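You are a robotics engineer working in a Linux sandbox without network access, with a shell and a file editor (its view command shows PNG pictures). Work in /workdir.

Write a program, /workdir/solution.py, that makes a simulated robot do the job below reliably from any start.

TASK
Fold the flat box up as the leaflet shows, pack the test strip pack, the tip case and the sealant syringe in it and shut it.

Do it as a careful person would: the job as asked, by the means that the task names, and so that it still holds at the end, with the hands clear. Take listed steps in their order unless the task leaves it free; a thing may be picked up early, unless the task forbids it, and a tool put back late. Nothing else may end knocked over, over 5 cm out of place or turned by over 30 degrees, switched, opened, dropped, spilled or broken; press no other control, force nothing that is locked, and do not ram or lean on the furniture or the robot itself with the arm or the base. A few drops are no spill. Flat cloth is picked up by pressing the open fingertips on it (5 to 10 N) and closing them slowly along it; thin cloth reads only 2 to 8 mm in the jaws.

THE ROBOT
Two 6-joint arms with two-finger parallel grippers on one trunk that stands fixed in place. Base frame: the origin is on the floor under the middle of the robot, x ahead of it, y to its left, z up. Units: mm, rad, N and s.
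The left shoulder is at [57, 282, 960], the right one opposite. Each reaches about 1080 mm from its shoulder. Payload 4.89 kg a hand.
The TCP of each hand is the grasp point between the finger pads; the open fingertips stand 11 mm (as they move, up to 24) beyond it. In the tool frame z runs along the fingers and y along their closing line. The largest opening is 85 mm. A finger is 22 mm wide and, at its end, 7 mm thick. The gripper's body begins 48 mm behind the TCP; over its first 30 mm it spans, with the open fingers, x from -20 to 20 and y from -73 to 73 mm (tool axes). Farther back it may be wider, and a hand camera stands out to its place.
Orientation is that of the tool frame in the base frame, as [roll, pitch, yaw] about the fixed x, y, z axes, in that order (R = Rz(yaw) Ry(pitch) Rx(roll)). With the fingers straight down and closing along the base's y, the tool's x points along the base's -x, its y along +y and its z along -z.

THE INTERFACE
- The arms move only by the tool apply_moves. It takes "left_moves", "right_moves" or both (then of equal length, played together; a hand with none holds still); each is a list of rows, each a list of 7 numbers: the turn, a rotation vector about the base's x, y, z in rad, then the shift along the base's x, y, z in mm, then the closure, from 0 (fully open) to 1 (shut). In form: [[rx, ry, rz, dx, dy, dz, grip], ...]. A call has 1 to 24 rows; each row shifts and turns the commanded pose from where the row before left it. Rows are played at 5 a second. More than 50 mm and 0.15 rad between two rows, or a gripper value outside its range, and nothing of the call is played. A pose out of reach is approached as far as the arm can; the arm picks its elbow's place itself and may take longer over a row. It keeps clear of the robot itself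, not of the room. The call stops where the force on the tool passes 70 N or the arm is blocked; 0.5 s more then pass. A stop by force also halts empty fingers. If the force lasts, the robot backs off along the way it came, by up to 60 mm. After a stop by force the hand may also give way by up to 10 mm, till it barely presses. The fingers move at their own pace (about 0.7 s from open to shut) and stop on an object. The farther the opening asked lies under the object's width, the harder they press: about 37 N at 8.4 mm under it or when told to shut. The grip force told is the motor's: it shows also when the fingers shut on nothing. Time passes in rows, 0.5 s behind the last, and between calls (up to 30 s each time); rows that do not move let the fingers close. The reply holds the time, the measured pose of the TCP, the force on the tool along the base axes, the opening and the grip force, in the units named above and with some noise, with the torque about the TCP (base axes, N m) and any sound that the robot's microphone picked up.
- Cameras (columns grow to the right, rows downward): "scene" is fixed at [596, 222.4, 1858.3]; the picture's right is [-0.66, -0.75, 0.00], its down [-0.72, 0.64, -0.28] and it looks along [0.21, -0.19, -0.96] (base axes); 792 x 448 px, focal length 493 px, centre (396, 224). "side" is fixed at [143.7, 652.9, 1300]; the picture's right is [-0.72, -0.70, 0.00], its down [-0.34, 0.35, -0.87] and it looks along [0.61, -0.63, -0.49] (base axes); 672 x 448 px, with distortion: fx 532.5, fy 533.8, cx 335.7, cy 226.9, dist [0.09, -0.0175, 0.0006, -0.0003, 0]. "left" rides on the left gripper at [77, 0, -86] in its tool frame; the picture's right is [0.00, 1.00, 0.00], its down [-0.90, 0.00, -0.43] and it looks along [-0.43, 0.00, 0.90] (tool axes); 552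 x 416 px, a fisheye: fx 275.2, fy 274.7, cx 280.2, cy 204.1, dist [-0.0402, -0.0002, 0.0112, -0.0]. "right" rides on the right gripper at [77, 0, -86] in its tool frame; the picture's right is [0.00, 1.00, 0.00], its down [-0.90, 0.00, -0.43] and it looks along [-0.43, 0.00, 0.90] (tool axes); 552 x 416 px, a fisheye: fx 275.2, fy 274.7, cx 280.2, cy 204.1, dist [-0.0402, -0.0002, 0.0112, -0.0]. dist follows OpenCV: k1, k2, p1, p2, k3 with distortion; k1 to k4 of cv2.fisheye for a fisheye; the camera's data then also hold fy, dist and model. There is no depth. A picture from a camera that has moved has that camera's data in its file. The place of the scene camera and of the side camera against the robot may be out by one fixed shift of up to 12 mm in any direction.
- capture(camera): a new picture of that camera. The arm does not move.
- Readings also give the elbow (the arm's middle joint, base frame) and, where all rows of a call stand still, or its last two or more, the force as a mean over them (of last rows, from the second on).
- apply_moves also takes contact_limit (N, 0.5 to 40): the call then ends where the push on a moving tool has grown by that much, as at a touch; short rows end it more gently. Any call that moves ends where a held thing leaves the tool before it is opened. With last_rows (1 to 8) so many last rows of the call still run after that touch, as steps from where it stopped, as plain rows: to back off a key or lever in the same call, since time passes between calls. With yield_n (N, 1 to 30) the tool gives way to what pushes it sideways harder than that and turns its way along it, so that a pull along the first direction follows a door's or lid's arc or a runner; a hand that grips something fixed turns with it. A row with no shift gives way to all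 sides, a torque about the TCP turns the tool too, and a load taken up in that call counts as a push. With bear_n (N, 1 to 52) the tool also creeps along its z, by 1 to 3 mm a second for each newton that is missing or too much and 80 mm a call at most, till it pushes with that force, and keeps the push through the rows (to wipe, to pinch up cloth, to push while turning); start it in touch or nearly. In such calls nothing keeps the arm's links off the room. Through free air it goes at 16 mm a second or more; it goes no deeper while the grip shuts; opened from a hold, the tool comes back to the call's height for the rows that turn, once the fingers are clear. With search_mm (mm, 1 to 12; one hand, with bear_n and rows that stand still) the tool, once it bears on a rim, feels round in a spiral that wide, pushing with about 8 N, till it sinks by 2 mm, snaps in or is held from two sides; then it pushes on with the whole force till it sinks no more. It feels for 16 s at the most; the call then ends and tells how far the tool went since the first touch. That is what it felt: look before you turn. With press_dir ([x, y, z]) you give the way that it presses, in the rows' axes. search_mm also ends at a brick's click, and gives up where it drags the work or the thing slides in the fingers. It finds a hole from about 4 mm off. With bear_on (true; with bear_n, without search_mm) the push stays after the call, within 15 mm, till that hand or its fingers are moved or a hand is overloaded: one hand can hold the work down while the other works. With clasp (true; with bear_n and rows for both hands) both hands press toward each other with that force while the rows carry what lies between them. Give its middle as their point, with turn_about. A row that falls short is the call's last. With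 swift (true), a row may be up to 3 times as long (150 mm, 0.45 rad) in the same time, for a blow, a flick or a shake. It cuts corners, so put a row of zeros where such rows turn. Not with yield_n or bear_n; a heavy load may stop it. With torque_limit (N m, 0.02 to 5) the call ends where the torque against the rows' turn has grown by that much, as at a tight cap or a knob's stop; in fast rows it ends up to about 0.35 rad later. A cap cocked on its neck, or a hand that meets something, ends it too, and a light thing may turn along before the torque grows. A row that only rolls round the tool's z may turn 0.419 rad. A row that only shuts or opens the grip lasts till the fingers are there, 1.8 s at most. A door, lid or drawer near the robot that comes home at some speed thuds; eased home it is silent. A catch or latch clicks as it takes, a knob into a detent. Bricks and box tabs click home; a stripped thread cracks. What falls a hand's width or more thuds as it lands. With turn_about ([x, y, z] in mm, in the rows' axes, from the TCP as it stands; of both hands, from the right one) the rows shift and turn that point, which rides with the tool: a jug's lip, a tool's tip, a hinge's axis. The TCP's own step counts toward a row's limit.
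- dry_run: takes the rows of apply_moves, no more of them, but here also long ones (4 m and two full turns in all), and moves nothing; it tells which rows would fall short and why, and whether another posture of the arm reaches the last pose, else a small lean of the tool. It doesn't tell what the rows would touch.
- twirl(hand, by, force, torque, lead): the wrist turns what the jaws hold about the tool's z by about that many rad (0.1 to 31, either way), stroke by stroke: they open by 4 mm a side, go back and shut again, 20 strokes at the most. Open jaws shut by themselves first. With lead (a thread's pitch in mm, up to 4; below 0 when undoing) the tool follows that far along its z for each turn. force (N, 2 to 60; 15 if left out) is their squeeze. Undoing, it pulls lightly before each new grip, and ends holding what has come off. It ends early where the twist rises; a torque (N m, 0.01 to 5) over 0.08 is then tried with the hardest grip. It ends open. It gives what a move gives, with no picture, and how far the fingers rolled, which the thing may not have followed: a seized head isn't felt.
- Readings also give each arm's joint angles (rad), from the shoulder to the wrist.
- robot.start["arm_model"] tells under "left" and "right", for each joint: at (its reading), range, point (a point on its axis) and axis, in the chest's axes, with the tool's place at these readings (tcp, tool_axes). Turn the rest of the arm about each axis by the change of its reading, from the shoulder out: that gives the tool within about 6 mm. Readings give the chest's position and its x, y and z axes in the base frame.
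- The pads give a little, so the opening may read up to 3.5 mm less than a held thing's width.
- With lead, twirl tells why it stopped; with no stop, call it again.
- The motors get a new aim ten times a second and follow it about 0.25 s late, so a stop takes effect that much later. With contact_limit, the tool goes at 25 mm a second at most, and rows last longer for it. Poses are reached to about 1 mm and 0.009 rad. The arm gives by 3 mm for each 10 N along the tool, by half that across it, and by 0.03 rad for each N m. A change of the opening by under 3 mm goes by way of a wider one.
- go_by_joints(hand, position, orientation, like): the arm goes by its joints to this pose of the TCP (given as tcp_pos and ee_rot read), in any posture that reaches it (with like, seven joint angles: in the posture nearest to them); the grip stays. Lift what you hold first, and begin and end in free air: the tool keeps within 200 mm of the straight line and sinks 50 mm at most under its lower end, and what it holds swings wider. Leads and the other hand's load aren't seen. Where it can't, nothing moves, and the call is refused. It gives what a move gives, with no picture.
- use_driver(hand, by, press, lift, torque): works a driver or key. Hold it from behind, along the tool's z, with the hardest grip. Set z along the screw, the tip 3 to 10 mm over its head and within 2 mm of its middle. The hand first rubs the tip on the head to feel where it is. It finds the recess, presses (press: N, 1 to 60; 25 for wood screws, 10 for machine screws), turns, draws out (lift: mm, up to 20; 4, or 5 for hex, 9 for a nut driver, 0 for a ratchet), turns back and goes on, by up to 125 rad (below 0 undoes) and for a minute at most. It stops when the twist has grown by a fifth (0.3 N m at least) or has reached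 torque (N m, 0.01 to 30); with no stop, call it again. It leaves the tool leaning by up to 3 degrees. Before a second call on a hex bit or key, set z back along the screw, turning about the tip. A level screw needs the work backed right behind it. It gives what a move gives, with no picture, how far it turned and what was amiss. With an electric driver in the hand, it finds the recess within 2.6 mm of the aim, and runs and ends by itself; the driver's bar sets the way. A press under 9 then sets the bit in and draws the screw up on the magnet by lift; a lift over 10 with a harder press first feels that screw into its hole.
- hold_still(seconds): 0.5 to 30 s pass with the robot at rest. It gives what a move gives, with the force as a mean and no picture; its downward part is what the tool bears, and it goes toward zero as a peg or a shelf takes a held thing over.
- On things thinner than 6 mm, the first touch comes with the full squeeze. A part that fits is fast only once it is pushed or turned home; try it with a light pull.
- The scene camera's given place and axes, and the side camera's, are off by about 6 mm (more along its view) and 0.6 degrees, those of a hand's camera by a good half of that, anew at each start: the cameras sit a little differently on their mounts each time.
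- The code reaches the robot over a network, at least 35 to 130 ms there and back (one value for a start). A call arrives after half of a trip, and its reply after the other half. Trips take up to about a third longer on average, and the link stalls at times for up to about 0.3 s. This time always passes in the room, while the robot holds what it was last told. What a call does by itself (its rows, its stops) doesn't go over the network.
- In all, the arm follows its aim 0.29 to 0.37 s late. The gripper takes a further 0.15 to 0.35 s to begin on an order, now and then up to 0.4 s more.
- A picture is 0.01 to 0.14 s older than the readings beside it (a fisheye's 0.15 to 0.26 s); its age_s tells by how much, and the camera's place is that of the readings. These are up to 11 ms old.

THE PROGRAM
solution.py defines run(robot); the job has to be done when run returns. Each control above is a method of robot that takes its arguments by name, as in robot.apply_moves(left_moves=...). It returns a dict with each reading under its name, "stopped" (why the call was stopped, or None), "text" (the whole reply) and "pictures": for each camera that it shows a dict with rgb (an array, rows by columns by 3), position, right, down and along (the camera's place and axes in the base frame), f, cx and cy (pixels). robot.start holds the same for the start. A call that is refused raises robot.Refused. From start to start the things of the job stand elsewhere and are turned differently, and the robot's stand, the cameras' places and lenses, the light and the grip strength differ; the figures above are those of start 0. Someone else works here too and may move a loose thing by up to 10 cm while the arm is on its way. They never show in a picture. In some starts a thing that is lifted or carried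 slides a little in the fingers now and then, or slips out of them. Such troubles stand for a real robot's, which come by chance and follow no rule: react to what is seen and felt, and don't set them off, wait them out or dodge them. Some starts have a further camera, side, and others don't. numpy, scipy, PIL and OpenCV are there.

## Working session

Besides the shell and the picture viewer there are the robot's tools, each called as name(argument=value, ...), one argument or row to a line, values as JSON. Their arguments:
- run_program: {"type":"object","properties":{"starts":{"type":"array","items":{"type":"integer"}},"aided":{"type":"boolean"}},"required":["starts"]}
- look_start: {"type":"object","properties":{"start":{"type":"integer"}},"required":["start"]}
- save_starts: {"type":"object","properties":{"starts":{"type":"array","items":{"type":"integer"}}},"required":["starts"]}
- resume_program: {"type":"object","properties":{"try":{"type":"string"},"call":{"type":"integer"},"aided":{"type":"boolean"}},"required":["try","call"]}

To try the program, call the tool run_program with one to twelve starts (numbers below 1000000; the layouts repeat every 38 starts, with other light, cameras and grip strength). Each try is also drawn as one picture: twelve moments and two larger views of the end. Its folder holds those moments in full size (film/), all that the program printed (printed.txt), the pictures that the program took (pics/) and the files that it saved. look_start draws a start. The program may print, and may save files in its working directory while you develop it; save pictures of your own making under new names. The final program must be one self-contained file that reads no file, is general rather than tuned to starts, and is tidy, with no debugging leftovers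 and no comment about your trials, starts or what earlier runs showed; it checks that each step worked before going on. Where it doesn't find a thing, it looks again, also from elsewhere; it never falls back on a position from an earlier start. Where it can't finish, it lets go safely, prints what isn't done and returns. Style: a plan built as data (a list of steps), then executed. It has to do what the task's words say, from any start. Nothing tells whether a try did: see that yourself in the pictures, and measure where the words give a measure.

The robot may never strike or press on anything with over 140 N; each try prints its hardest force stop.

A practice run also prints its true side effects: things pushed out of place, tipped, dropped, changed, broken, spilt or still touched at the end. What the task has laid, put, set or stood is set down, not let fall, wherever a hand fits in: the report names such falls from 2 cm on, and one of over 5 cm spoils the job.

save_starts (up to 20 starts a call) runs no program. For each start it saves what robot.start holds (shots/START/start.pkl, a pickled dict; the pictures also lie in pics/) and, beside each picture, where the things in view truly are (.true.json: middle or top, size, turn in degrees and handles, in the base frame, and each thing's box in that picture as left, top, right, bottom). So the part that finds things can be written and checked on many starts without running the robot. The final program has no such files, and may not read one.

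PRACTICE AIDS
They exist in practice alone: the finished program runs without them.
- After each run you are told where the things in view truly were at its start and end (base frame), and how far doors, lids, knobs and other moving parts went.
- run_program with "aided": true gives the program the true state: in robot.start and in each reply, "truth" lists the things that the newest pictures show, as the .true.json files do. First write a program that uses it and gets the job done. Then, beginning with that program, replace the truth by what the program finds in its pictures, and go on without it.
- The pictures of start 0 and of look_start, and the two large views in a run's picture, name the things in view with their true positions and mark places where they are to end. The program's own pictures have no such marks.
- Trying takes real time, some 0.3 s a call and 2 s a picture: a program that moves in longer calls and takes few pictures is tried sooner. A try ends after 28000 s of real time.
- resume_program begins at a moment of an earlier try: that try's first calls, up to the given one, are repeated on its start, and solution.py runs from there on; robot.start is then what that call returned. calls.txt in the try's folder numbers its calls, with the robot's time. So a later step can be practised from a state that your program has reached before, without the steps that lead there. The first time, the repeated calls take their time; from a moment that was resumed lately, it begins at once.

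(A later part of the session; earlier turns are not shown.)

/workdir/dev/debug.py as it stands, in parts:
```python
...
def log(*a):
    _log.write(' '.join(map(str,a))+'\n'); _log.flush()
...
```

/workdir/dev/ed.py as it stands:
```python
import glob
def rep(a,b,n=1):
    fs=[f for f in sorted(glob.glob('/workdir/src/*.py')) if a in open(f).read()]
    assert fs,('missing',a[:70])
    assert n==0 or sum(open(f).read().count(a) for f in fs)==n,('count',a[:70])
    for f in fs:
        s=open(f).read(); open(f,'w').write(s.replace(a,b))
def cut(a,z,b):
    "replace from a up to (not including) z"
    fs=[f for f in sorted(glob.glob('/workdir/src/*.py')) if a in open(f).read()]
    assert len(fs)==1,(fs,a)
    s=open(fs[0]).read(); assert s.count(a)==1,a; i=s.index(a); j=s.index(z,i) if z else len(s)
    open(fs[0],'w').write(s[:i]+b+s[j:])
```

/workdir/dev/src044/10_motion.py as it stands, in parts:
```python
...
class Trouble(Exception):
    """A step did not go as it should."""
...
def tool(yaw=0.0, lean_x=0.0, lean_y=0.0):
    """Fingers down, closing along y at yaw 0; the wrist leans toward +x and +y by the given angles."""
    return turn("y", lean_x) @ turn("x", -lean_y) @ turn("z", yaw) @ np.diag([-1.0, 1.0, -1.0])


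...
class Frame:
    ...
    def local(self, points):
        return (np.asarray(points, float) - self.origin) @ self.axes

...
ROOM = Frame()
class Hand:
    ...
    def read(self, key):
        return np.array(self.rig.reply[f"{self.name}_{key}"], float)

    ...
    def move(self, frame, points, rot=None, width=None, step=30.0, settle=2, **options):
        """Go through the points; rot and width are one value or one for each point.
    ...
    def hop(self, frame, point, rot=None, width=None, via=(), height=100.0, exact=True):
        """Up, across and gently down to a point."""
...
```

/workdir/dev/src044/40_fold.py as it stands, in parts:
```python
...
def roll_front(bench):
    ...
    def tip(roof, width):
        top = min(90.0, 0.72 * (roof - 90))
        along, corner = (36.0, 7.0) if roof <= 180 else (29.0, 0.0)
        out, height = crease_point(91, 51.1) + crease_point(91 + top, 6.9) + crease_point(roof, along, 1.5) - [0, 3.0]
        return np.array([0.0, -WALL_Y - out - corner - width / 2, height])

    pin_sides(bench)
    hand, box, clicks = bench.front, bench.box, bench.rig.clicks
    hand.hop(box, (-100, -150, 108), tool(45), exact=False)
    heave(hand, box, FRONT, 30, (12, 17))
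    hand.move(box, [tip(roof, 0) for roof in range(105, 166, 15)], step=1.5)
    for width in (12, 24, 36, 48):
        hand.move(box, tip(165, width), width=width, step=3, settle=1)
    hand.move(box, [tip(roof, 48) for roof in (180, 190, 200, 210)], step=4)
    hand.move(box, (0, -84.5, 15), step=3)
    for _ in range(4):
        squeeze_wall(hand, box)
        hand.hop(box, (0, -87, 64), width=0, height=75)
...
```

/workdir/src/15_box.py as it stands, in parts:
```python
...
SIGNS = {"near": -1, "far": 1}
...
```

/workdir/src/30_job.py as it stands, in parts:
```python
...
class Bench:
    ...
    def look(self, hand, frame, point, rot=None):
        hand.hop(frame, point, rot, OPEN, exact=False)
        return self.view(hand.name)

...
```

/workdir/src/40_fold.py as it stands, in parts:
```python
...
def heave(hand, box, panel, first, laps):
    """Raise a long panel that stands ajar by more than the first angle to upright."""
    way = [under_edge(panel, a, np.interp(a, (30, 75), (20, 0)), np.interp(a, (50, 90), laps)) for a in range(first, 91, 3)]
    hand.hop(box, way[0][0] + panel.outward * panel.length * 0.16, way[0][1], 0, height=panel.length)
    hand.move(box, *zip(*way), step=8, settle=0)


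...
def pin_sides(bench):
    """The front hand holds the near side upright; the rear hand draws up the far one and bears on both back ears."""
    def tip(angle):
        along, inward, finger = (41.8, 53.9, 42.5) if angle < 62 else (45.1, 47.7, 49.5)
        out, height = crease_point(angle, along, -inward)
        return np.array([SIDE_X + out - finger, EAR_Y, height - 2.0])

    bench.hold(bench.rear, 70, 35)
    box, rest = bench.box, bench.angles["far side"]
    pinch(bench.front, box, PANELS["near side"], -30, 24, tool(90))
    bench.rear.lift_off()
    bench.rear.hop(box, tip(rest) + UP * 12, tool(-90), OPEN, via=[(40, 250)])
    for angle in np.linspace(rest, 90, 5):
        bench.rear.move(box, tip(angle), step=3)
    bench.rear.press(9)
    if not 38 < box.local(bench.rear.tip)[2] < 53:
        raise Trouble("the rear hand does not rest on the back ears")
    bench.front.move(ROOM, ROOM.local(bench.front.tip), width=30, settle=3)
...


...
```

```bash
cd /workdir && grep -n "np.linspace(1.0, 12.0" src/40_fold.py && cat > dev/x.py <<'E'
exec(open('dev/ed.py').read())
rep('''    bench.front.move(ROOM, ROOM.local(bench.front.tip), width=30, settle=3)
''','''    bench.front.move(ROOM, ROOM.local(bench.front.tip), width=30, settle=3)
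    bench.front.hop(box, (-100, -150, 108), tool(45), exact=False)
    view = bench.look(bench.front, box, (40, -130, 200))
    if min(search_angle([view], box, bench.angles, f"{side} side") for side in SIGNS) < 75:
        raise Trouble("a side is not held upright")
''')
rep('''    hand.hop(box, (-100, -150, 108), tool(45), exact=False)
    heave(''','''    heave(''')
E
python3 dev/x.py
cat >> dev/debug.py <<'E'
_sa=search_angle
def search_angle(views,frame,angles,crease):
    r=_sa(views,frame,angles,crease); log('ANG',crease,r); return r
E
dev/mk && python3 dev/mock.py 0 | tail -3; python3 dev/layouts.py | cut -c1-150
```

```text
19:    angles = np.cumsum(np.linspace(1.0, 12.0, 40)) * np.degrees(1 / panel.length)
  trouble the sealant syringe does not lie in the box
pack the sealant syringe 439 961 764
shut the lid 483 1070 865
0 600 211 -83 23 1 [(919, 15, 78), (762, 136, 78)] [(710, 434), (921, -321), (808, -438)]
1 450 243 27 -1 -1 [(755, 183, 74), (707, 160, 92)] [(638, 294), (908, -401), (533, -409)]
2 450 275 -113 4 1 [(768, 185, 24), (730, 208, 68)] [(622, 310), (834, -412), (583, -355)]
3 550 173 -102 14 1 [(801, 25, 101), (665, 141, 37)] [(692, 318), (598, -409), (831, -435)]
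4 450 163 -144 3 -1 [(649, 79, 60), (638, 93, 67)] [(650, 402), (662, -322), (587, -438)]
5 550 224 -217 31 1 [(883, -11, 171), (742, 102, 62)] [(671, 277), (828, -513), (711, -505)]
6 450 183 -6 1 1 [(695, 111, 73), (638, 106, 68)] [(619, 445), (533, -480), (670, -330)]
7 500 260 -104 17 1 [(847, 95, 121), (688, 222, 133)] [(874, 309), (954, -410), (612, -460)]
8 600 198 -162 28 1 [(906, -23, 213), (758, 93, 103)] [(732, 316), (674, -394), (738, -597)]
9 550 244 -70 17 1 [(887, 79, 132), (727, 206, 43)] [(758, 383), (912, -399), (689, -409)]
10 500 149 -232 -15 1 [(684, 175, 70), (814, 23, 129)] [(644, 363), (798, -444), (651, -530)]
11 550 182 67 22 1 [(886, -9, 102), (726, 113, 78)] [(727, 541), (869, -220), (667, -239)]
12 500 266 -89 12 1 [(839, 129, 73), (716, 227, 85)] [(690, 350), (837, -411), (719, -460)]
13 500 224 -260 -27 1 [(835, 210, 87), (967, 67, 117)] [(630, 301), (832, -569), (602, -563)]
14 500 276 -50 10 -1 [(851, 151, 7), (730, 230, 75)] [(775, 476), (734, -402), (621, -268)]
15 500 198 -18 -31 1 [(768, 170, 104), (891, 33, 252)] [(703, 458), (832, -266), (736, -371)]
16 450 220 -134 15 1 [(746, 66, 207), (618, 191, 48)] [(690, 334), (583, -505), (551, -386)]
17 450 254 -149 -10 1 [(694, 249, 67), (805, 143, 83)] [(609, 283), (761, -500), (560, -444)]
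18 600 136 -169 7 1 [(782, 28, 75), (738, 80, 50)] [(770, 390), (964, -430), (767, -431)]
19 550 198 -94 -11 1 [(741, 199, 97), (840, 84, 35)] [(737, 425), (935, -422), (640, -328)]
20 450 258 -262 -7 1 [(706, 235, 75), (831, 156, 62)] [(784, 260), (663, -605), (656, -529)]
21 550 232 -161 7 1 [(828, 124, 103), (779, 176, 106)] [(621, 320), (821, -472), (663, -496)]
22 500 226 -104 19 1 [(819, 51, 48), (661, 175, 65)] [(719, 395), (937, -304), (631, -403)]
23 550 191 -122 22 -1 [(840, 0, 174), (684, 122, 92)] [(788, 477), (672, -447), (761, -297)]
24 550 180 -155 -6 1 [(733, 151, 66), (807, 81, 62)] [(744, 310), (827, -485), (672, -442)]
25 500 214 -100 12 -1 [(786, 77, 60), (668, 175, 86)] [(606, 385), (835, -339), (567, -320)]
26 500 200 -109 14 1 [(777, 52, 116), (645, 168, 35)] [(774, 396), (564, -352), (707, -380)]
27 500 237 -109 13 1 [(810, 95, 125), (686, 201, 117)] [(818, 393), (819, -416), (601, -501)]
28 550 191 -36 18 1 [(847, 21, 60), (687, 147, 45)] [(648, 363), (668, -430), (616, -304)]
29 550 223 -140 10 1 [(832, 98, 169), (747, 177, 45)] [(918, 317), (653, -384), (976, -483)]
30 500 192 -163 31 1 [(809, -43, 176), (663, 70, 78)] [(644, 363), (762, -477), (813, -598)]
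31 500 234 62 33 1 [(920, -10, 187), (763, 100, 57)] [(694, 450), (770, -240), (617, -245)]
32 600 161 109 19 -1 [(919, -14, 194), (760, 110, 65)] [(679, 321), (901, -457), (795, -481)]
33 550 237 -75 -23 1 [(816, 237, 83), (945, 90, 35)] [(679, 456), (596, -262), (696, -340)]
34 600 211 -231 1 1 [(834, 139, 50), (866, 134, 77)] [(828, 211), (971, -442), (859, -566)]
35 600 207 -261 -24 1 [(894, 204, 86), (1026, 57, 72)] [(806, 249), (695, -630), (666, -504)]
36 600 168 -188 -15 1 [(777, 194, 56), (909, 42, 180)] [(786, 314), (964, -426), (801, -489)]
37 450 183 -93 36 1 [(780, -74, 111), (632, 32, 80)] [(636, 324), (790, -330), (628, -502)]
```

run_program(
  starts=[77,79,82,83,85,86,88,91],
  aided=true,
)

```text
start 77: the program ran to its end; ended at 1283 s after 531 calls; force stops 0; side effects: none; picture: runs/048_start77/film.png
truly, at the start (base frame, mm): flat box middle [693.0, -27.0, 741.0], turned -179.0 degrees; test strip pack middle [638.0, 294.0, 749.0], turned 131.0 degrees; flat box inside top [693.0, -29.0, 743.0], turned -179.0 degrees; tip case middle [908.0, -401.0, 750.0], turned -15.0 degrees; sealant syringe middle [533.0, -410.0, 750.0], turned -6.0 degrees; flat box inner wall middle [689.0, 147.0, 741.0], turned to -0.0 degrees (shut 90.0, open 0.0); flat box wall top middle [690.0, 119.0, 741.0], turned to -0.0 degrees (shut 90.0, open 0.0); flat box front wall middle [691.0, 90.0, 741.0], turned to -0.0 degrees (shut 90.0, open 0.0); flat box right front ear middle [569.0, 88.0, 741.0], turned to -0.0 degrees (shut 90.0, open 0.0); flat box right lid wing middle [585.0, -262.0, 741.0], turned to 0.0 degrees (shut 90.0, open 0.0); flat box lid flap middle [699.0, -364.0, 741.0], turned to 0.0 degrees (shut 90.0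, open 0.0); flat box left front ear middle [813.0, 93.0, 741.0], turned to -0.0 degrees (shut 90.0, open 0.0); flat box lid middle [697.0, -256.0, 741.0], turned to 0.0 degrees (shut 90.0, open 0.0); flat box right side middle [571.0, -29.0, 741.0], turned to 0.0 degrees (shut 90.0, open 0.0); flat box right back ear middle [573.0, -146.0, 741.0], turned to 0.0 degrees (shut 90.0, open 0.0); flat box back wall middle [695.0, -144.0, 741.0], turned to -0.0 degrees (shut 90.0, open 0.0)
truly, at the end (base frame, mm): flat box middle [562.0, 56.0, 741.0], turned -179.0 degrees; test strip pack middle [532.0, -2.0, 752.0], turned -179.0 degrees; flat box inside top [562.0, 54.0, 743.0], turned -179.0 degrees; tip case middle [608.0, 52.0, 753.0], turned 1.0 degrees; sealant syringe middle [533.0, 93.0, 753.0], turned -88.0 degrees; flat box wall top middle [560.0, 144.0, 793.0], turned to 86.2 degrees (shut 90.0, open 0.0); flat box front wall middle [560.0, 147.0, 767.0], turned to 89.4 degrees (shut 90.0, open 0.0); flat box left front ear middle [627.0, 145.0, 767.0], turned to 89.6 degrees (shut 90.0, open 0.0); flat box inner wall middle [560.0, 140.0, 768.0], turned to 92.9 degrees (shut 90.0, open 0.0); flat box lid flap middle [560.0, 136.0, 771.0], turned to 87.1 degrees (shut 90.0, open 0.0); flat box right front ear middle [492.0, 143.0, 767.0], turned to 89.6 degrees (shut 90.0, open 0.0); flat box lid middle [562.0, 49.0, 792.0], turned to 92.6 degrees (shut 90.0, open 0.0); flat box left side middle [658.0, 57.0, 767.0], turned to 89.3 degrees (shut 90.0, open 0.0); flat box left lid wing middle [653.0, 54.0, 772.0], turned to 92.7 degrees (shut 90.0, open 0.0)
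truly, parts that move: flat box inner wall turns from 90 (shut) to 0 (open) degrees: -0 at the start, -0.2 to 110.6 on the way, 92.9 at the end; flat box wall top turns from 90 (shut) to 0 (open) degrees: -0 at the start, -0 to 98.4 on the way, 86.2 at the end; flat box front wall turns from 90 (shut) to 0 (open) degrees: -0 at the start, -0 to 94.5 on the way, 89.4 at the end; flat box right front ear turns from 90 (shut) to 0 (open) degrees: -0 at the start, -0 to 157.1 on the way, 89.6 at the end; flat box right lid wing turns from 90 (shut) to 0 (open) degrees: 0 at the start, -0.6 to 163.2 on the way, 93.9 at the end; flat box lid flap turns from 90 (shut) to 0 (open) degrees: 0 at the start, 0 to 97.5 on the way, 87.1 at the end; flat box left front ear turns from 90 (shut) to 0 (open) degrees: -0 at the start, -0 to 157.3 on the way, 89.6 at the end; flat box lid turns from 90 (shut) to 0 (open) degrees: 0 at the start, -1.2 to 92.6 on the way, 92.6 at the end
The box is folded, packed and shut.

start 79: the program ran to its end; ended at 1239 s after 519 calls; force stops 0; side effects: none; picture: runs/048_start79/film.png
truly, at the start (base frame, mm): flat box middle [723.0, -102.0, 741.0], turned 14.0 degrees; test strip pack middle [692.0, 318.0, 749.0], turned -140.0 degrees; flat box inside top [722.0, -100.0, 743.0], turned 14.0 degrees; tip case middle [598.0, -409.0, 750.0], turned 61.0 degrees; sealant syringe middle [830.0, -436.0, 750.0], turned 106.0 degrees; flat box lid middle [668.0, 121.0, 741.0], turned to 0.0 degrees (shut 90.0, open 0.0); flat box left lid wing middle [558.0, 97.0, 741.0], turned to 0.0 degrees (shut 90.0, open 0.0); flat box lid flap middle [642.0, 225.0, 741.0], turned to 0.0 degrees (shut 90.0, open 0.0);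 flat box back wall middle [695.0, 12.0, 741.0], turned to -0.0 degrees (shut 90.0, open 0.0); flat box right lid wing middle [776.0, 151.0, 741.0], turned to 0.0 degrees (shut 90.0, open 0.0); flat box left back ear middle [576.0, -18.0, 741.0], turned to 0.0 degrees (shut 90.0, open 0.0); flat box left front ear middle [632.0, -245.0, 741.0], turned to -0.0 degrees (shut 90.0, open 0.0); flat box right back ear middle [813.0, 41.0, 741.0], turned to 0.0 degrees (shut 90.0, open 0.0); flat box inner wall middle [765.0, -271.0, 741.0], turned to -0.0 degrees (shut 90.0, open 0.0); flat box wall top middle [758.0, -244.0, 741.0], turned to -0.0 degrees (shut 90.0, open 0.0); flat box left side middle [604.0, -131.0, 741.0], turned to 0.0 degrees (shut 90.0, open 0.0)
truly, at the end (base frame, mm): flat box middle [661.0, -100.0, 741.0], turned 0.0 degrees; test strip pack middle [637.0, -47.0, 752.0], turned 180.0 degrees; flat box inside top [661.0, -99.0, 743.0], turned 0.0 degrees; tip case middle [709.0, -99.0, 753.0], turned 0.0 degrees; sealant syringe middle [642.0, -139.0, 753.0], turned 90.0 degrees; flat box wall top middle [661.0, -189.0, 793.0], turned to 88.3 degrees (shut 90.0, open 0.0); flat box front wall middle [661.0, -192.0, 767.0], turned to 89.4 degrees (shut 90.0, open 0.0); flat box right front ear middle [728.0, -189.0, 767.0], turned to 89.6 degrees (shut 90.0, open 0.0); flat box inner wall middle [661.0, -185.0, 768.0], turned to 90.9 degrees (shut 90.0, open 0.0); flat box lid flap middle [661.0, -181.0, 771.0], turned to 87.0 degrees (shut 90.0, open 0.0); flat box left front ear middle [593.0, -189.0, 767.0], turned to 89.6 degrees (shut 90.0, open 0.0); flat box lid middle [661.0, -93.0, 792.0], turned to 92.7 degrees (shut 90.0, open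 0.0); flat box right lid wing middle [753.0, -97.0, 772.0], turned to 89.9 degrees (shut 90.0, open 0.0); flat box right side middle [758.0, -100.0, 767.0], turned to 89.3 degrees (shut 90.0, open 0.0); flat box left lid wing middle [570.0, -96.0, 772.0], turned to 93.7 degrees (shut 90.0, open 0.0); flat box left side middle [564.0, -100.0, 767.0], turned to 89.3 degrees (shut 90.0, open 0.0)
truly, parts that move: flat box lid turns from 90 (shut) to 0 (open) degrees: 0 at the start, -1.2 to 92.7 on the way, 92.7 at the end; flat box left lid wing turns from 90 (shut) to 0 (open) degrees: 0 at the start, -0.5 to 163.2 on the way, 93.7 at the end; flat box lid flap turns from 90 (shut) to 0 (open) degrees: 0 at the start, 0 to 99.6 on the way, 87 at the end; flat box back wall turns from 90 (shut) to 0 (open) degrees: -0 at the start, -0 to 90.5 on the way, 87.6 at the end; flat box right lid wing turns from 90 (shut) to 0 (open) degrees: 0 at the start, 0 to 156.4 on the way, 89.9 at the end; flat box left back ear turns from 90 (shut) to 0 (open) degrees: 0 at the start, 0 to 157.7 on the way, 89.5 at the end; flat box left front ear turns from 90 (shut) to 0 (open) degrees: -0 at the start, -0 to 155.2 on the way, 89.6 at the end; flat box right back ear turns from 90 (shut) to 0 (open) degrees: 0 at the start, 0 to 156.1 on the way, 89.6 at the end
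The box is folded, packed and shut.

start 82: the program ran to its end; ended at 1316 s after 556 calls; force stops 0; side effects: none; picture: runs/048_start82/film.png
truly, at the start (base frame, mm): flat box middle [633.0, -6.0, 741.0], turned 1.0 degrees; test strip pack middle [619.0, 445.0, 749.0], turned -70.0 degrees; flat box inside top [633.0, -5.0, 743.0], turned 1.0 degrees; tip case middle [533.0, -480.0, 750.0], turned -166.0 degrees; sealant syringe middle [670.0, -330.0, 750.0], turned 149.0 degrees; flat box lid middle [628.0, 223.0, 741.0], turned to 0.0 degrees (shut 90.0, open 0.0); flat box right lid wing middle [740.0, 229.0, 741.0], turned to 0.0 degrees (shut 90.0, open 0.0); flat box back wall middle [631.0, 111.0, 741.0], turned to -0.0 degrees (shut 90.0, open 0.0); flat box right back ear middle [753.0, 113.0, 741.0], turned to 0.0 degrees (shut 90.0, open 0.0); flat box lid flap middle [626.0, 330.0, 741.0], turned to 0.0 degrees (shut 90.0, open 0.0); flat box left lid wing middle [516.0, 224.0, 741.0], turned to 0.0 degrees (shut 90.0, open 0.0); flat box left back ear middle [509.0, 108.0, 741.0], turned to 0.0 degrees (shut 90.0, open 0.0); flat box right side middle [755.0, -4.0, 741.0], turned to 0.0 degrees (shut 90.0, open 0.0); flat box inner wall middle [637.0, -181.0, 741.0], turned to -0.0 degrees (shut 90.0, open 0.0); flat box wall top middle [636.0, -153.0, 741.0], turned to -0.0 degrees (shut 90.0, open 0.0); flat box left side middle [511.0, -9.0, 741.0], turned to 0.0 degrees (shut 90.0, open 0.0)
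truly, at the end (base frame, mm): flat box middle [566.0, -24.0, 741.0], turned 1.0 degrees; test strip pack middle [541.0, 30.0, 752.0], turned 1.0 degrees; flat box inside top [566.0, -22.0, 743.0], turned 1.0 degrees; tip case middle [609.0, -21.0, 753.0], turned -180.0 degrees; sealant syringe middle [548.0, -64.0, 753.0], turned 91.0 degrees; flat box wall top middle [567.0, -113.0, 793.0], turned to 89.4 degrees (shut 90.0, open 0.0); flat box front wall middle [567.0, -116.0, 767.0], turned to 89.4 degrees (shut 90.0, open 0.0); flat box right front ear middle [635.0, -112.0, 767.0], turned to 89.6 degrees (shut 90.0, open 0.0); flat box inner wall middle [567.0, -109.0, 767.0], turned to 89.8 degrees (shut 90.0, open 0.0); flat box lid flap middle [567.0, -104.0, 773.0], turned to 87.6 degrees (shut 90.0, open 0.0); flat box left front ear middle [500.0, -113.0, 767.0], turned to 89.6 degrees (shut 90.0, open 0.0); flat box back wall middle [565.0, 69.0, 767.0], turned to 87.5 degrees (shut 90.0, open 0.0); flat box right back ear middle [633.0, 65.0, 767.0], turned to 89.5 degrees (shut 90.0, open 0.0); flat box left back ear middle [497.0, 64.0, 767.0], turned to 89.4 degrees (shut 90.0, open 0.0)
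truly, parts that move: flat box lid turns from 90 (shut) to 0 (open) degrees: 0 at the start, -1.1 to 92 on the way, 92 at the end; flat box right lid wing turns from 90 (shut) to 0 (open) degrees: 0 at the start, 0 to 161.4 on the way, 92.9 at the end; flat box back wall turns from 90 (shut) to 0 (open) degrees: -0 at the start, -0 to 90.5 on the way, 87.5 at the end; flat box right back ear turns from 90 (shut) to 0 (open) degrees: 0 at the start, 0 to 157.5 on the way, 89.5 at the end; flat box lid flap turns from 90 (shut) to 0 (open) degrees: 0 at the start, 0 to 102.9 on the way, 87.6 at the end; flat box left lid wing turns from 90 (shut) to 0 (open) degrees: 0 at the start, -0.4 to 163.5 on the way, 94 at the end; flat box left back ear turns from 90 (shut) to 0 (open) degrees: 0 at the start, 0 to 156.4 on the way, 89.4 at the end; flat box right side turns from 90 (shut) to 0 (open) degrees: 0 at the start, 0 to 92 on the way, 89.2 at the end
pack the tip case: the fingers do not get down beside the tip case
The box is folded, packed and shut.

start 83: the program ran to its end; ended at 1306 s after 531 calls; force stops 0; side effects: none; picture: runs/048_start83/film.png
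truly, at the start (base frame, mm): flat box middle [760.0, -104.0, 741.0], turned 17.0 degrees; test strip pack middle [874.0, 309.0, 749.0], turned -48.0 degrees; flat box inside top [759.0, -103.0, 743.0], turned 17.0 degrees; tip case middle [954.0, -410.0, 750.0], turned 147.0 degrees; sealant syringe middle [612.0, -460.0, 750.0], turned 110.0 degrees; flat box lid middle [691.0, 115.0, 741.0], turned to 0.0 degrees (shut 90.0, open 0.0); flat box left lid wing middle [584.0, 84.0, 741.0], turned to 0.0 degrees (shut 90.0, open 0.0); flat box lid flap middle [659.0, 217.0, 741.0], turned to 0.0 degrees (shut 90.0, open 0.0); flat box back wall middle [725.0, 8.0, 741.0], turned to -0.0 degrees (shut 90.0, open 0.0); flat box right lid wing middle [797.0, 151.0, 741.0], turned to 0.0 degrees (shut 90.0, open 0.0); flat box left back ear middle [609.0, -29.0, 741.0], turned to 0.0 degrees (shut 90.0, open 0.0); flat box right back ear middle [841.0, 44.0, 741.0], turned to 0.0 degrees (shut 90.0, open 0.0); flat box left front ear middle [679.0, -253.0, 741.0], turned to -0.0 degrees (shut 90.0, open 0.0); flat box left side middle [643.0, -141.0, 741.0], turned to 0.0 degrees (shut 90.0, open 0.0); flat box inner wall middle [812.0, -271.0, 741.0], turned to -0.0 degrees (shut 90.0, open 0.0); flat box wall top middle [804.0, -244.0, 741.0], turned to -0.0 degrees (shut 90.0, open 0.0)
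truly, at the end (base frame, mm): flat box middle [610.0, -100.0, 741.0], turned 1.0 degrees; test strip pack middle [586.0, -46.0, 752.0], turned 0.0 degrees; flat box inside top [610.0, -99.0, 743.0], turned 1.0 degrees; tip case middle [656.0, -98.0, 753.0], turned -179.0 degrees; sealant syringe middle [593.0, -140.0, 753.0], turned 90.0 degrees; flat box wall top middle [611.0, -189.0, 792.0], turned to 90.5 degrees (shut 90.0, open 0.0); flat box front wall middle [611.0, -192.0, 767.0], turned to 89.4 degrees (shut 90.0, open 0.0); flat box right front ear middle [678.0, -188.0, 767.0], turned to 89.6 degrees (shut 90.0, open 0.0); flat box inner wall middle [611.0, -185.0, 767.0], turned to 88.7 degrees (shut 90.0, open 0.0); flat box lid flap middle [611.0, -181.0, 771.0], turned to 87.1 degrees (shut 90.0, open 0.0); flat box left front ear middle [543.0, -190.0, 767.0], turned to 89.6 degrees (shut 90.0, open 0.0); flat box lid middle [610.0, -93.0, 792.0], turned to 92.6 degrees (shut 90.0, open 0.0); flat box right lid wing middle [701.0, -96.0, 772.0], turned to 92.8 degrees (shut 90.0, open 0.0); flat box right side middle [707.0, -99.0, 767.0], turned to 89.3 degrees (shut 90.0, open 0.0); flat box left lid wing middle [519.0, -98.0, 772.0], turned to 92.3 degrees (shut 90.0, open 0.0); flat box left side middle [513.0, -102.0, 767.0], turned to 89.3 degrees (shut 90.0, open 0.0)
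truly, parts that move: flat box lid turns from 90 (shut) to 0 (open) degrees: 0 at the start, -1 to 92.6 on the way, 92.6 at the end; flat box left lid wing turns from 90 (shut) to 0 (open) degrees: 0 at the start, -0.3 to 160.4 on the way, 92.3 at the end; flat box lid flap turns from 90 (shut) to 0 (open) degrees: 0 at the start, 0 to 105.6 on the way, 87.1 at the end; flat box back wall turns from 90 (shut) to 0 (open) degrees: -0 at the start, -0 to 90.5 on the way, 87.5 at the end; flat box right lid wing turns from 90 (shut) to 0 (open) degrees: 0 at the start, -0.1 to 161.5 on the way, 92.8 at the end; flat box left back ear turns from 90 (shut) to 0 (open) degrees: 0 at the start, 0 to 157.6 on the way, 89.5 at the end; flat box right back ear turns from 90 (shut) to 0 (open) degrees: 0 at the start, 0 to 156.8 on the way, 89.5 at the end; flat box left front ear turns from 90 (shut) to 0 (open) degrees: -0 at the start, -0 to 157.2 on the way, 89.6 at the end
The box is folded, packed and shut.

start 85: the program ran to its end; ended at 1207 s after 518 calls; force stops 0; side effects: none; picture: runs/048_start85/film.png
truly, at the start (base frame, mm): flat box middle [794.0, -70.0, 741.0], turned 17.0 degrees; test strip pack middle [758.0, 383.0, 749.0], turned -118.0 degrees; flat box inside top [793.0, -68.0, 743.0], turned 17.0 degrees; tip case middle [912.0, -399.0, 750.0], turned 71.0 degrees; sealant syringe middle [689.0, -409.0, 750.0], turned 1.0 degrees; flat box left front ear middle [710.0, -217.0, 741.0], turned to -0.0 degrees (shut 90.0, open 0.0); flat box left side middle [677.0, -105.0, 741.0], turned to 0.0 degrees (shut 90.0, open 0.0); flat box left lid wing middle [620.0, 121.0, 741.0], turned to 0.0 degrees (shut 90.0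, open 0.0); flat box left back ear middle [643.0, 7.0, 741.0], turned to 0.0 degrees (shut 90.0, open 0.0); flat box wall top middle [835.0, -210.0, 741.0], turned to -0.0 degrees (shut 90.0, open 0.0); flat box inner wall middle [844.0, -237.0, 741.0], turned to -0.0 degrees (shut 90.0, open 0.0); flat box front wall middle [827.0, -182.0, 741.0], turned to -0.0 degrees (shut 90.0, open 0.0); flat box lid middle [728.0, 150.0, 741.0], turned to 0.0 degrees (shut 90.0, open 0.0); flat box lid flap middle [697.0, 253.0, 741.0], turned to 0.0 degrees (shut 90.0, open 0.0); flat box back wall middle [760.0, 43.0, 741.0], turned to -0.0 degrees (shut 90.0, open 0.0); flat box right lid wing middle [834.0, 185.0, 741.0], turned to 0.0 degrees (shut 90.0, open 0.0)
truly, at the end (base frame, mm): flat box middle [663.0, -81.0, 741.0], turned 1.0 degrees; test strip pack middle [639.0, -26.0, 752.0], turned -179.0 degrees; flat box inside top [663.0, -79.0, 743.0], turned 1.0 degrees; tip case middle [711.0, -77.0, 753.0], turned 0.0 degrees; sealant syringe middle [648.0, -122.0, 753.0], turned 91.0 degrees; flat box wall top middle [664.0, -169.0, 793.0], turned to 88.8 degrees (shut 90.0, open 0.0); flat box front wall middle [664.0, -173.0, 767.0], turned to 89.4 degrees (shut 90.0, open 0.0); flat box right front ear middle [732.0, -169.0, 767.0], turned to 89.6 degrees (shut 90.0, open 0.0); flat box inner wall middle [664.0, -166.0, 768.0], turned to 90.4 degrees (shut 90.0, open 0.0); flat box lid flap middle [664.0, -161.0, 770.0], turned to 86.7 degrees (shut 90.0, open 0.0); flat box left front ear middle [597.0, -170.0, 767.0], turned to 89.6 degrees (shut 90.0, open 0.0); flat box lid middle [663.0, -74.0, 792.0], turned to 93.0 degrees (shut 90.0, open 0.0);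 flat box right side middle [760.0, -80.0, 767.0], turned to 89.3 degrees (shut 90.0, open 0.0); flat box right lid wing middle [755.0, -76.0, 772.0], turned to 92.2 degrees (shut 90.0, open 0.0); flat box left lid wing middle [571.0, -78.0, 772.0], turned to 90.3 degrees (shut 90.0, open 0.0); flat box left side middle [567.0, -82.0, 767.0], turned to 89.3 degrees (shut 90.0, open 0.0)
truly, parts that move: flat box left front ear turns from 90 (shut) to 0 (open) degrees: -0 at the start, -0 to 156.7 on the way, 89.6 at the end; flat box left side turns from 90 (shut) to 0 (open) degrees: 0 at the start, -0.1 to 92 on the way, 89.3 at the end; flat box left lid wing turns from 90 (shut) to 0 (open) degrees: 0 at the start, -0.3 to 157.3 on the way, 90.3 at the end; flat box left back ear turns from 90 (shut) to 0 (open) degrees: 0 at the start, 0 to 157.8 on the way, 89.6 at the end; flat box wall top turns from 90 (shut) to 0 (open) degrees: -0 at the start, -0 to 98.2 on the way, 88.8 at the end; flat box inner wall turns from 90 (shut) to 0 (open) degrees: -0 at the start, -0.2 to 110.6 on the way, 90.4 at the end; flat box front wall turns from 90 (shut) to 0 (open) degrees: -0 at the start, -0 to 94.9 on the way, 89.4 at the end; flat box lid turns from 90 (shut) to 0 (open) degrees: 0 at the start, -1.2 to 93 on the way, 93 at the end
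The box is folded, packed and shut.

start 86: the program ran to its end; ended at 1331 s after 550 calls; force stops 0; side effects: none; picture: runs/048_start86/film.png
truly, at the start (base frame, mm): flat box middle [649.0, -232.0, 741.0], turned -15.0 degrees; test strip pack middle [644.0, 363.0, 749.0], turned -158.0 degrees; flat box inside top [650.0, -230.0, 743.0], turned -15.0 degrees; tip case middle [798.0, -444.0, 750.0], turned -129.0 degrees; sealant syringe middle [651.0, -530.0, 750.0], turned 52.0 degrees; flat box left lid wing middle [603.0, 23.0, 741.0], turned to 0.0 degrees (shut 90.0, open 0.0); flat box inner wall middle [603.0, -400.0, 741.0], turned to -0.0 degrees (shut 90.0, open 0.0); flat box wall top middle [610.0, -372.0, 741.0], turned to -0.0 degrees (shut 90.0, open 0.0); flat box lid flap middle [739.0, 93.0, 741.0], turned to 0.0 degrees (shut 90.0, open 0.0); flat box front wall middle [618.0, -345.0, 741.0], turned to -0.0 degrees (shut 90.0, open 0.0); flat box left front ear middle [500.0, -312.0, 741.0], turned to -0.0 degrees (shut 90.0, open 0.0); flat box lid middle [710.0, -11.0, 741.0], turned to 0.0 degrees (shut 90.0, open 0.0); flat box left back ear middle [563.0, -86.0, 741.0], turned to 0.0 degrees (shut 90.0, open 0.0); flat box right front ear middle [735.0, -377.0, 741.0], turned to -0.0 degrees (shut 90.0, open 0.0); flat box back wall middle [680.0, -119.0, 741.0], turned to -0.0 degrees (shut 90.0, open 0.0); flat box left side middle [531.0, -199.0, 741.0], turned to 0.0 degrees (shut 90.0, open 0.0)
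truly, at the end (base frame, mm): flat box middle [610.0, -145.0, 741.0], turned -1.0 degrees; test strip pack middle [590.0, -86.0, 752.0], turned 178.0 degrees; flat box inside top [610.0, -144.0, 743.0], turned -1.0 degrees; tip case middle [660.0, -144.0, 753.0], turned 179.0 degrees; sealant syringe middle [593.0, -186.0, 753.0], turned 89.0 degrees; flat box wall top middle [608.0, -234.0, 793.0], turned to 82.6 degrees (shut 90.0, open 0.0); flat box right front ear middle [675.0, -236.0, 767.0], turned to 89.6 degrees (shut 90.0, open 0.0); flat box front wall middle [608.0, -237.0, 767.0], turned to 89.5 degrees (shut 90.0, open 0.0); flat box inner wall middle [608.0, -230.0, 768.0], turned to 96.5 degrees (shut 90.0, open 0.0); flat box lid flap middle [608.0, -226.0, 771.0], turned to 87.1 degrees (shut 90.0, open 0.0); flat box left front ear middle [540.0, -232.0, 767.0], turned to 89.6 degrees (shut 90.0, open 0.0); flat box lid middle [610.0, -138.0, 792.0], turned to 92.6 degrees (shut 90.0, open 0.0); flat box right lid wing middle [702.0, -144.0, 772.0], turned to 91.1 degrees (shut 90.0, open 0.0); flat box right side middle [707.0, -148.0, 767.0], turned to 89.3 degrees (shut 90.0, open 0.0); flat box left lid wing middle [520.0, -139.0, 772.0], turned to 94.5 degrees (shut 90.0, open 0.0); flat box left side middle [513.0, -143.0, 767.0], turned to 89.3 degrees (shut 90.0, open 0.0)
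truly, parts that move: flat box left lid wing turns from 90 (shut) to 0 (open) degrees: 0 at the start, -0.4 to 164.2 on the way, 94.5 at the end; flat box inner wall turns from 90 (shut) to 0 (open) degrees: -0 at the start, -1.6 to 110.9 on the way, 96.5 at the end; flat box wall top turns from 90 (shut) to 0 (open) degrees: -0 at the start, -0 to 98.2 on the way, 82.6 at the end; flat box lid flap turns from 90 (shut) to 0 (open) degrees: 0 at the start, 0 to 97.9 on the way, 87.1 at the end; flat box front wall turns from 90 (shut) to 0 (open) degrees: -0 at the start, -0 to 90.8 on the way, 89.5 at the end; flat box left front ear turns from 90 (shut) to 0 (open) degrees: -0 at the start, -0 to 157.3 on the way, 89.6 at the end; flat box lid turns from 90 (shut) to 0 (open) degrees: 0 at the start, -1 to 92.6 on the way, 92.6 at the end; flat box left back ear turns from 90 (shut) to 0 (open) degrees: 0 at the start, 0 to 156.1 on the way, 89.7 at the end
The box is folded, packed and shut.

start 88: the program ran to its end; ended at 1250 s after 529 calls; force stops 0; side effects: none; picture: runs/048_start88/film.png
truly, at the start (base frame, mm): flat box middle [766.0, -89.0, 741.0], turned 12.0 degrees; test strip pack middle [690.0, 351.0, 749.0], turned -154.0 degrees; flat box inside top [765.0, -87.0, 743.0], turned 12.0 degrees; tip case middle [837.0, -411.0, 750.0], turned 166.0 degrees; sealant syringe middle [719.0, -460.0, 750.0], turned 92.0 degrees; flat box left lid wing middle [608.0, 115.0, 741.0], turned to 0.0 degrees (shut 90.0, open 0.0); flat box left back ear middle [622.0, 0.0, 741.0], turned to 0.0 degrees (shut 90.0, open 0.0); flat box left front ear middle [671.0, -229.0, 741.0], turned to -0.0 degrees (shut 90.0, open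 0.0); flat box lid middle [718.0, 135.0, 741.0], turned to 0.0 degrees (shut 90.0, open 0.0); flat box lid flap middle [696.0, 240.0, 741.0], turned to 0.0 degrees (shut 90.0, open 0.0); flat box back wall middle [741.0, 26.0, 741.0], turned to -0.0 degrees (shut 90.0, open 0.0); flat box left side middle [646.0, -114.0, 741.0], turned to 0.0 degrees (shut 90.0, open 0.0); flat box inner wall middle [802.0, -260.0, 741.0], turned to -0.0 degrees (shut 90.0, open 0.0); flat box wall top middle [796.0, -232.0, 741.0], turned to -0.0 degrees (shut 90.0, open 0.0); flat box front wall middle [790.0, -204.0, 741.0], turned to -0.0 degrees (shut 90.0, open 0.0); flat box right lid wing middle [827.0, 162.0, 741.0], turned to 0.0 degrees (shut 90.0, open 0.0)
truly, at the end (base frame, mm): flat box middle [614.0, -91.0, 741.0], turned 1.0 degrees; test strip pack middle [588.0, -34.0, 752.0], turned 180.0 degrees; flat box inside top [614.0, -89.0, 743.0], turned 1.0 degrees; tip case middle [663.0, -84.0, 753.0], turned -180.0 degrees; sealant syringe middle [595.0, -132.0, 753.0], turned 90.0 degrees; flat box wall top middle [616.0, -179.0, 792.0], turned to 92.6 degrees (shut 90.0, open 0.0); flat box front wall middle [616.0, -183.0, 767.0], turned to 89.4 degrees (shut 90.0, open 0.0); flat box right front ear middle [683.0, -178.0, 767.0], turned to 89.6 degrees (shut 90.0, open 0.0); flat box inner wall middle [616.0, -176.0, 767.0], turned to 86.6 degrees (shut 90.0, open 0.0); flat box lid flap middle [615.0, -171.0, 771.0], turned to 87.2 degrees (shut 90.0, open 0.0); flat box left front ear middle [548.0, -180.0, 767.0], turned to 89.6 degrees (shut 90.0, open 0.0); flat box lid middle [614.0, -84.0, 792.0], turned to 92.5 degrees (shut 90.0, open 0.0); flat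 box right lid wing middle [705.0, -86.0, 772.0], turned to 93.2 degrees (shut 90.0, open 0.0); flat box right side middle [711.0, -90.0, 767.0], turned to 89.4 degrees (shut 90.0, open 0.0); flat box left lid wing middle [524.0, -88.0, 772.0], turned to 94.4 degrees (shut 90.0, open 0.0); flat box left side middle [518.0, -92.0, 767.0], turned to 89.4 degrees (shut 90.0, open 0.0)
truly, parts that move: flat box left lid wing turns from 90 (shut) to 0 (open) degrees: 0 at the start, -0.4 to 163.7 on the way, 94.4 at the end; flat box left back ear turns from 90 (shut) to 0 (open) degrees: 0 at the start, 0 to 155.9 on the way, 89.4 at the end; flat box left front ear turns from 90 (shut) to 0 (open) degrees: -0 at the start, -0 to 156.8 on the way, 89.6 at the end; flat box lid turns from 90 (shut) to 0 (open) degrees: 0 at the start, -1 to 92.5 on the way, 92.5 at the end; flat box lid flap turns from 90 (shut) to 0 (open) degrees: 0 at the start, 0 to 98.5 on the way, 87.2 at the end; flat box back wall turns from 90 (shut) to 0 (open) degrees: -0 at the start, -0 to 90.5 on the way, 87.5 at the end; flat box left side turns from 90 (shut) to 0 (open) degrees: 0 at the start, -0.1 to 92 on the way, 89.4 at the end; flat box inner wall turns from 90 (shut) to 0 (open) degrees: -0 at the start, -0.2 to 112.6 on the way, 86.6 at the end
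The box is folded, packed and shut.

start 91: the program ran to its end; ended at 1205 s after 489 calls; force stops 0; side effects: none; picture: runs/048_start91/film.png
truly, at the start (base frame, mm): flat box middle [698.0, -18.0, 741.0], turned -31.0 degrees; test strip pack middle [703.0, 458.0, 749.0], turned -74.0 degrees; flat box inside top [699.0, -16.0, 743.0], turned -31.0 degrees; tip case middle [832.0, -266.0, 750.0], turned 172.0 degrees; sealant syringe middle [736.0, -371.0, 750.0], turned -177.0 degrees; flat box inner wall middle [607.0, -167.0, 741.0], turned to -0.0 degrees (shut 90.0, open 0.0); flat box wall top middle [622.0, -143.0, 741.0], turned to -0.0 degrees (shut 90.0, open 0.0); flat box front wall middle [637.0, -118.0, 741.0], turned to -0.0 degrees (shut 90.0, open 0.0); flat box left front ear middle [533.0, -55.0, 741.0], turned to -0.0 degrees (shut 90.0, open 0.0); flat box right front ear middle [741.0, -182.0, 741.0], turned to -0.0 degrees (shut 90.0, open 0.0); flat box left back ear middle [655.0, 145.0, 741.0], turned to 0.0 degrees (shut 90.0, open 0.0); flat box left lid wing middle [723.0, 239.0, 741.0], turned to 0.0 degrees (shut 90.0, open 0.0); flat box left side middle [594.0, 46.0, 741.0], turned to 0.0 degrees (shut 90.0, open 0.0); flat box right side middle [803.0, -81.0, 741.0], turned to 0.0 degrees (shut 90.0, open 0.0); flat box lid middle [817.0, 178.0, 741.0], turned to 0.0 degrees (shut 90.0, open 0.0); flat box back wall middle [759.0, 82.0, 741.0], turned to -0.0 degrees (shut 90.0, open 0.0)
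truly, at the end (base frame, mm): flat box middle [613.0, -22.0, 741.0], turned -2.0 degrees; test strip pack middle [591.0, 34.0, 752.0], turned -2.0 degrees; flat box inside top [613.0, -20.0, 743.0], turned -2.0 degrees; tip case middle [661.0, -19.0, 753.0], turned 178.0 degrees; sealant syringe middle [590.0, -60.0, 753.0], turned -92.0 degrees; flat box wall top middle [610.0, -110.0, 793.0], turned to 90.5 degrees (shut 90.0, open 0.0); flat box right front ear middle [677.0, -113.0, 767.0], turned to 89.6 degrees (shut 90.0, open 0.0); flat box front wall middle [610.0, -114.0, 767.0], turned to 89.4 degrees (shut 90.0, open 0.0); flat box inner wall middle [610.0, -107.0, 767.0], turned to 88.7 degrees (shut 90.0, open 0.0); flat box lid flap middle [610.0, -102.0, 771.0], turned to 87.2 degrees (shut 90.0, open 0.0); flat box left front ear middle [542.0, -108.0, 767.0], turned to 89.6 degrees (shut 90.0, open 0.0); flat box back wall middle [616.0, 71.0, 767.0], turned to 87.5 degrees (shut 90.0, open 0.0); flat box right back ear middle [684.0, 64.0, 767.0], turned to 89.5 degrees (shut 90.0, open 0.0); flat box left back ear middle [547.0, 69.0, 767.0], turned to 89.4 degrees (shut 90.0, open 0.0)
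truly, parts that move: flat box inner wall turns from 90 (shut) to 0 (open) degrees: -0 at the start, -0.4 to 108.3 on the way, 88.7 at the end; flat box wall top turns from 90 (shut) to 0 (open) degrees: -0 at the start, -0 to 98 on the way, 90.5 at the end; flat box front wall turns from 90 (shut) to 0 (open) degrees: -0 at the start, -0 to 93.3 on the way, 89.4 at the end; flat box left front ear turns from 90 (shut) to 0 (open) degrees: -0 at the start, -0 to 157.3 on the way, 89.6 at the end; flat box right front ear turns from 90 (shut) to 0 (open) degrees: -0 at the start, -0 to 156.4 on the way, 89.6 at the end; flat box left back ear turns from 90 (shut) to 0 (open) degrees: 0 at the start, 0 to 155.4 on the way, 89.4 at the end; flat box left lid wing turns from 90 (shut) to 0 (open) degrees: 0 at the start, -0.2 to 161.1 on the way, 92.6 at the end; flat box left side turns from 90 (shut) to 0 (open) degrees: 0 at the start, 0 to 92 on the way, 89.3 at the end
The box is folded, packed and shut.
```

```bash
cd /workdir && dev/br 048 | sed -E 's/([-0-9,]+;) \1/\1/g' | cut -c1-330
```

```text
== 048_start77 20:04
|S0@0 |S1@22 |S2@67 91,93; |S3@116 92,92; |S4@162 50,55; |S5@209 48,14; |S6@243 90,91,89; |S7@319 96,95,54; 96,95,53; |S8@377 35; |S9@415 35; |S10@434 36; |S11@455 36; |S12@476 35; 
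PRINT The box is folded, packed and shut.
== 048_start79 20:04
|S0@0 |S1@22 |S2@67 93,92; |S3@115 90,91; |S4@159 51,55; |S5@203 50,11; |S6@241 90,91,89; |S7@317 96,92,58; |S8@375 35; |S9@412 35; |S10@432 35; |S11@451 35; |S12@469 35; 
PRINT The box is folded, packed and shut.
== 048_start82 20:04
|S0@0 |S1@22 |S2@44 93,93; |S3@88 91,90; |S4@131 53,54; |S5@179 9,55; 8,-6; 51,8; |S6@251 90,91,89; 90,90,89; |S7@325 95,94,60; |S8@384 34; |S9@421 35; |S10@442 34; |S11@481 34; |S12@501 34; 
PRINT pack the tip case: the fingers do not get down beside the tip case
PRINT The box is folded, packed and shut.
== 048_start83 20:04
|S0@0 |S1@23 |S2@48 93,92; |S3@90 90,90; |S4@135 53,53; |S5@181 3,-8; 3,-7; 48,14; |S6@253 91,90,88; |S7@325 95,95,58; |S8@381 34; |S9@419 33; |S10@441 34; |S11@461 34; |S12@479 34; 
PRINT The box is folded, packed and shut.
== 048_start85 20:04
|S0@0 |S1@21 |S2@62 93,93; |S3@106 91,92; |S4@150 53,54; |S5@195 50,11; |S6@232 90,91,88; |S7@311 92,95,58; |S8@367 34; |S9@404 34; |S10@425 34; |S11@447 34; |S12@465 34; 
PRINT The box is folded, packed and shut.
== 048_start86 20:04
|S0@0 |S1@21 |S2@47 92,90; |S3@95 91,92; |S4@140 52,54; |S5@189 4,-4; 48,13; |S6@263 90,91,88; |S7@338 97,93,58; |S8@398 35; |S9@436 35; |S10@457 35; |S11@478 35; |S12@497 35; 
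PRINT The box is folded, packed and shut.
== 048_start88 20:04
|S0@0 |S1@21 |S2@46 91,93; |S3@94 91,92; |S4@137 51,55; |S5@185 50,11; |S6@223 90,92,88; |S7@319 96,96,56; 96,95,56; |S8@377 35; |S9@416 35; |S10@438 35; |S11@459 35; |S12@478 35; 
FIT#5 767.9 -89.3 13.4 q0.56  true (766, -89, 741, 12, 0)
PRINT The box is folded, packed and shut.
== 048_start91 20:04
|S0@0 |S1@21 |S2@45 92,92; |S3@90 91,91; |S4@132 53,54; |S5@179 49,13; |S6@214 90,91,89; |S7@285 95,93,57; |S8@343 34; |S9@377 34; |S10@399 34; |S11@422 34; |S12@439 34; 
PRINT The box is folded, packed and shut.
```

```bash
cd /workdir; rm -rf dev/src048; cp -r src dev/src048; for s in 82 83 86; do dev/st 048_start$s 5 '[A-Z]=' | sed -E 's/ [0-9]+s / /; s/box=\([^)]*\)//; s/ w[0-9]+//' | tr -s ' ' | tr '\n' '|' | cut -c1-1300; echo; done
```

```text
== 048_start82|#196 r 1,-193,52 F -1,-7,2 IW=14 WT=15 FW=16 |#197 r 2,-172,75 F -1,0,0 IW=-2 WT=2 FW=2 |#203 r 2,-132,89 F 1,0,-0 WT=5 |#232 r -1,-190,51 F -0,-3,-1 IW=8 WT=18 FW=20 |#233 r -1,-171,75 F 0,-2,1 FW=36 |#234 r -1,-214,4 F 0,0,1 IW=0 WT=7 FW=14 |#240 r -1,-132,90 F 0,-1,0 IW=7 WT=17 FW=62 |#241 r -0,-100,94 F -0,-2,2 FW=81 |#242 r -0,-85,88 F 0,-0,0 FW=91 RFE=98 LFE=98 |#243 r 0,-206,90 F -1,-1,-0 IW=1 WT=8 FW=50 RFE=90 LFE=91 |

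== 048_start83|#198 r 1,-193,52 F 2,-7,2 IW=14 WT=16 FW=15 |#199 r -0,-172,76 F 0,1,0 IW=-2 WT=1 FW=0 |#234 r 1,-192,51 F 2,-6,2 IW=13 WT=18 FW=15 |#235 r 1,-172,75 F 1,-5,1 WT=22 FW=30 |#236 r 0,-214,3 F -0,0,-0 IW=0 WT=7 FW=10 |#242 r 1,-133,88 F -0,-1,0 IW=8 WT=18 FW=62 |#243 r 1,-99,93 F -1,-2,1 FW=81 |#244 r 1,-84,88 F -1,-1,2 FW=91 RFE=98 LFE=98 |#245 r 2,-207,88 F 0,-0,1 IW=1 WT=10 FW=50 RFE=91 LFE=91 |

== 048_start86|#208 r 1,-193,50 F -0,-8,3 IW=14 WT=19 FW=13 |#209 r -0,-172,74 F -1,-0,-0 IW=-2 WT=4 FW=0 |#245 r 0,-193,50 F 3,-4,-0 IW=11 WT=20 FW=16 |#246 r -0,-171,75 F -1,-4,0 WT=24 FW=32 |#247 r 0,-213,3 F -1,0,0 IW=0 WT=8 FW=11 |#252 r 0,-133,91 F -1,-2,1 IW=8 WT=19 FW=62 |#253 r 1,-100,94 F 0,-1,1 FW=81 |#254 r 1,-85,88 F 1,-0,2 FW=91 RFE=98 LFE=98 |#255 r -1,-206,90 F -1,-0,-1 IW=1 WT=10 FW=49 LFE=91 RFE=92 |
```

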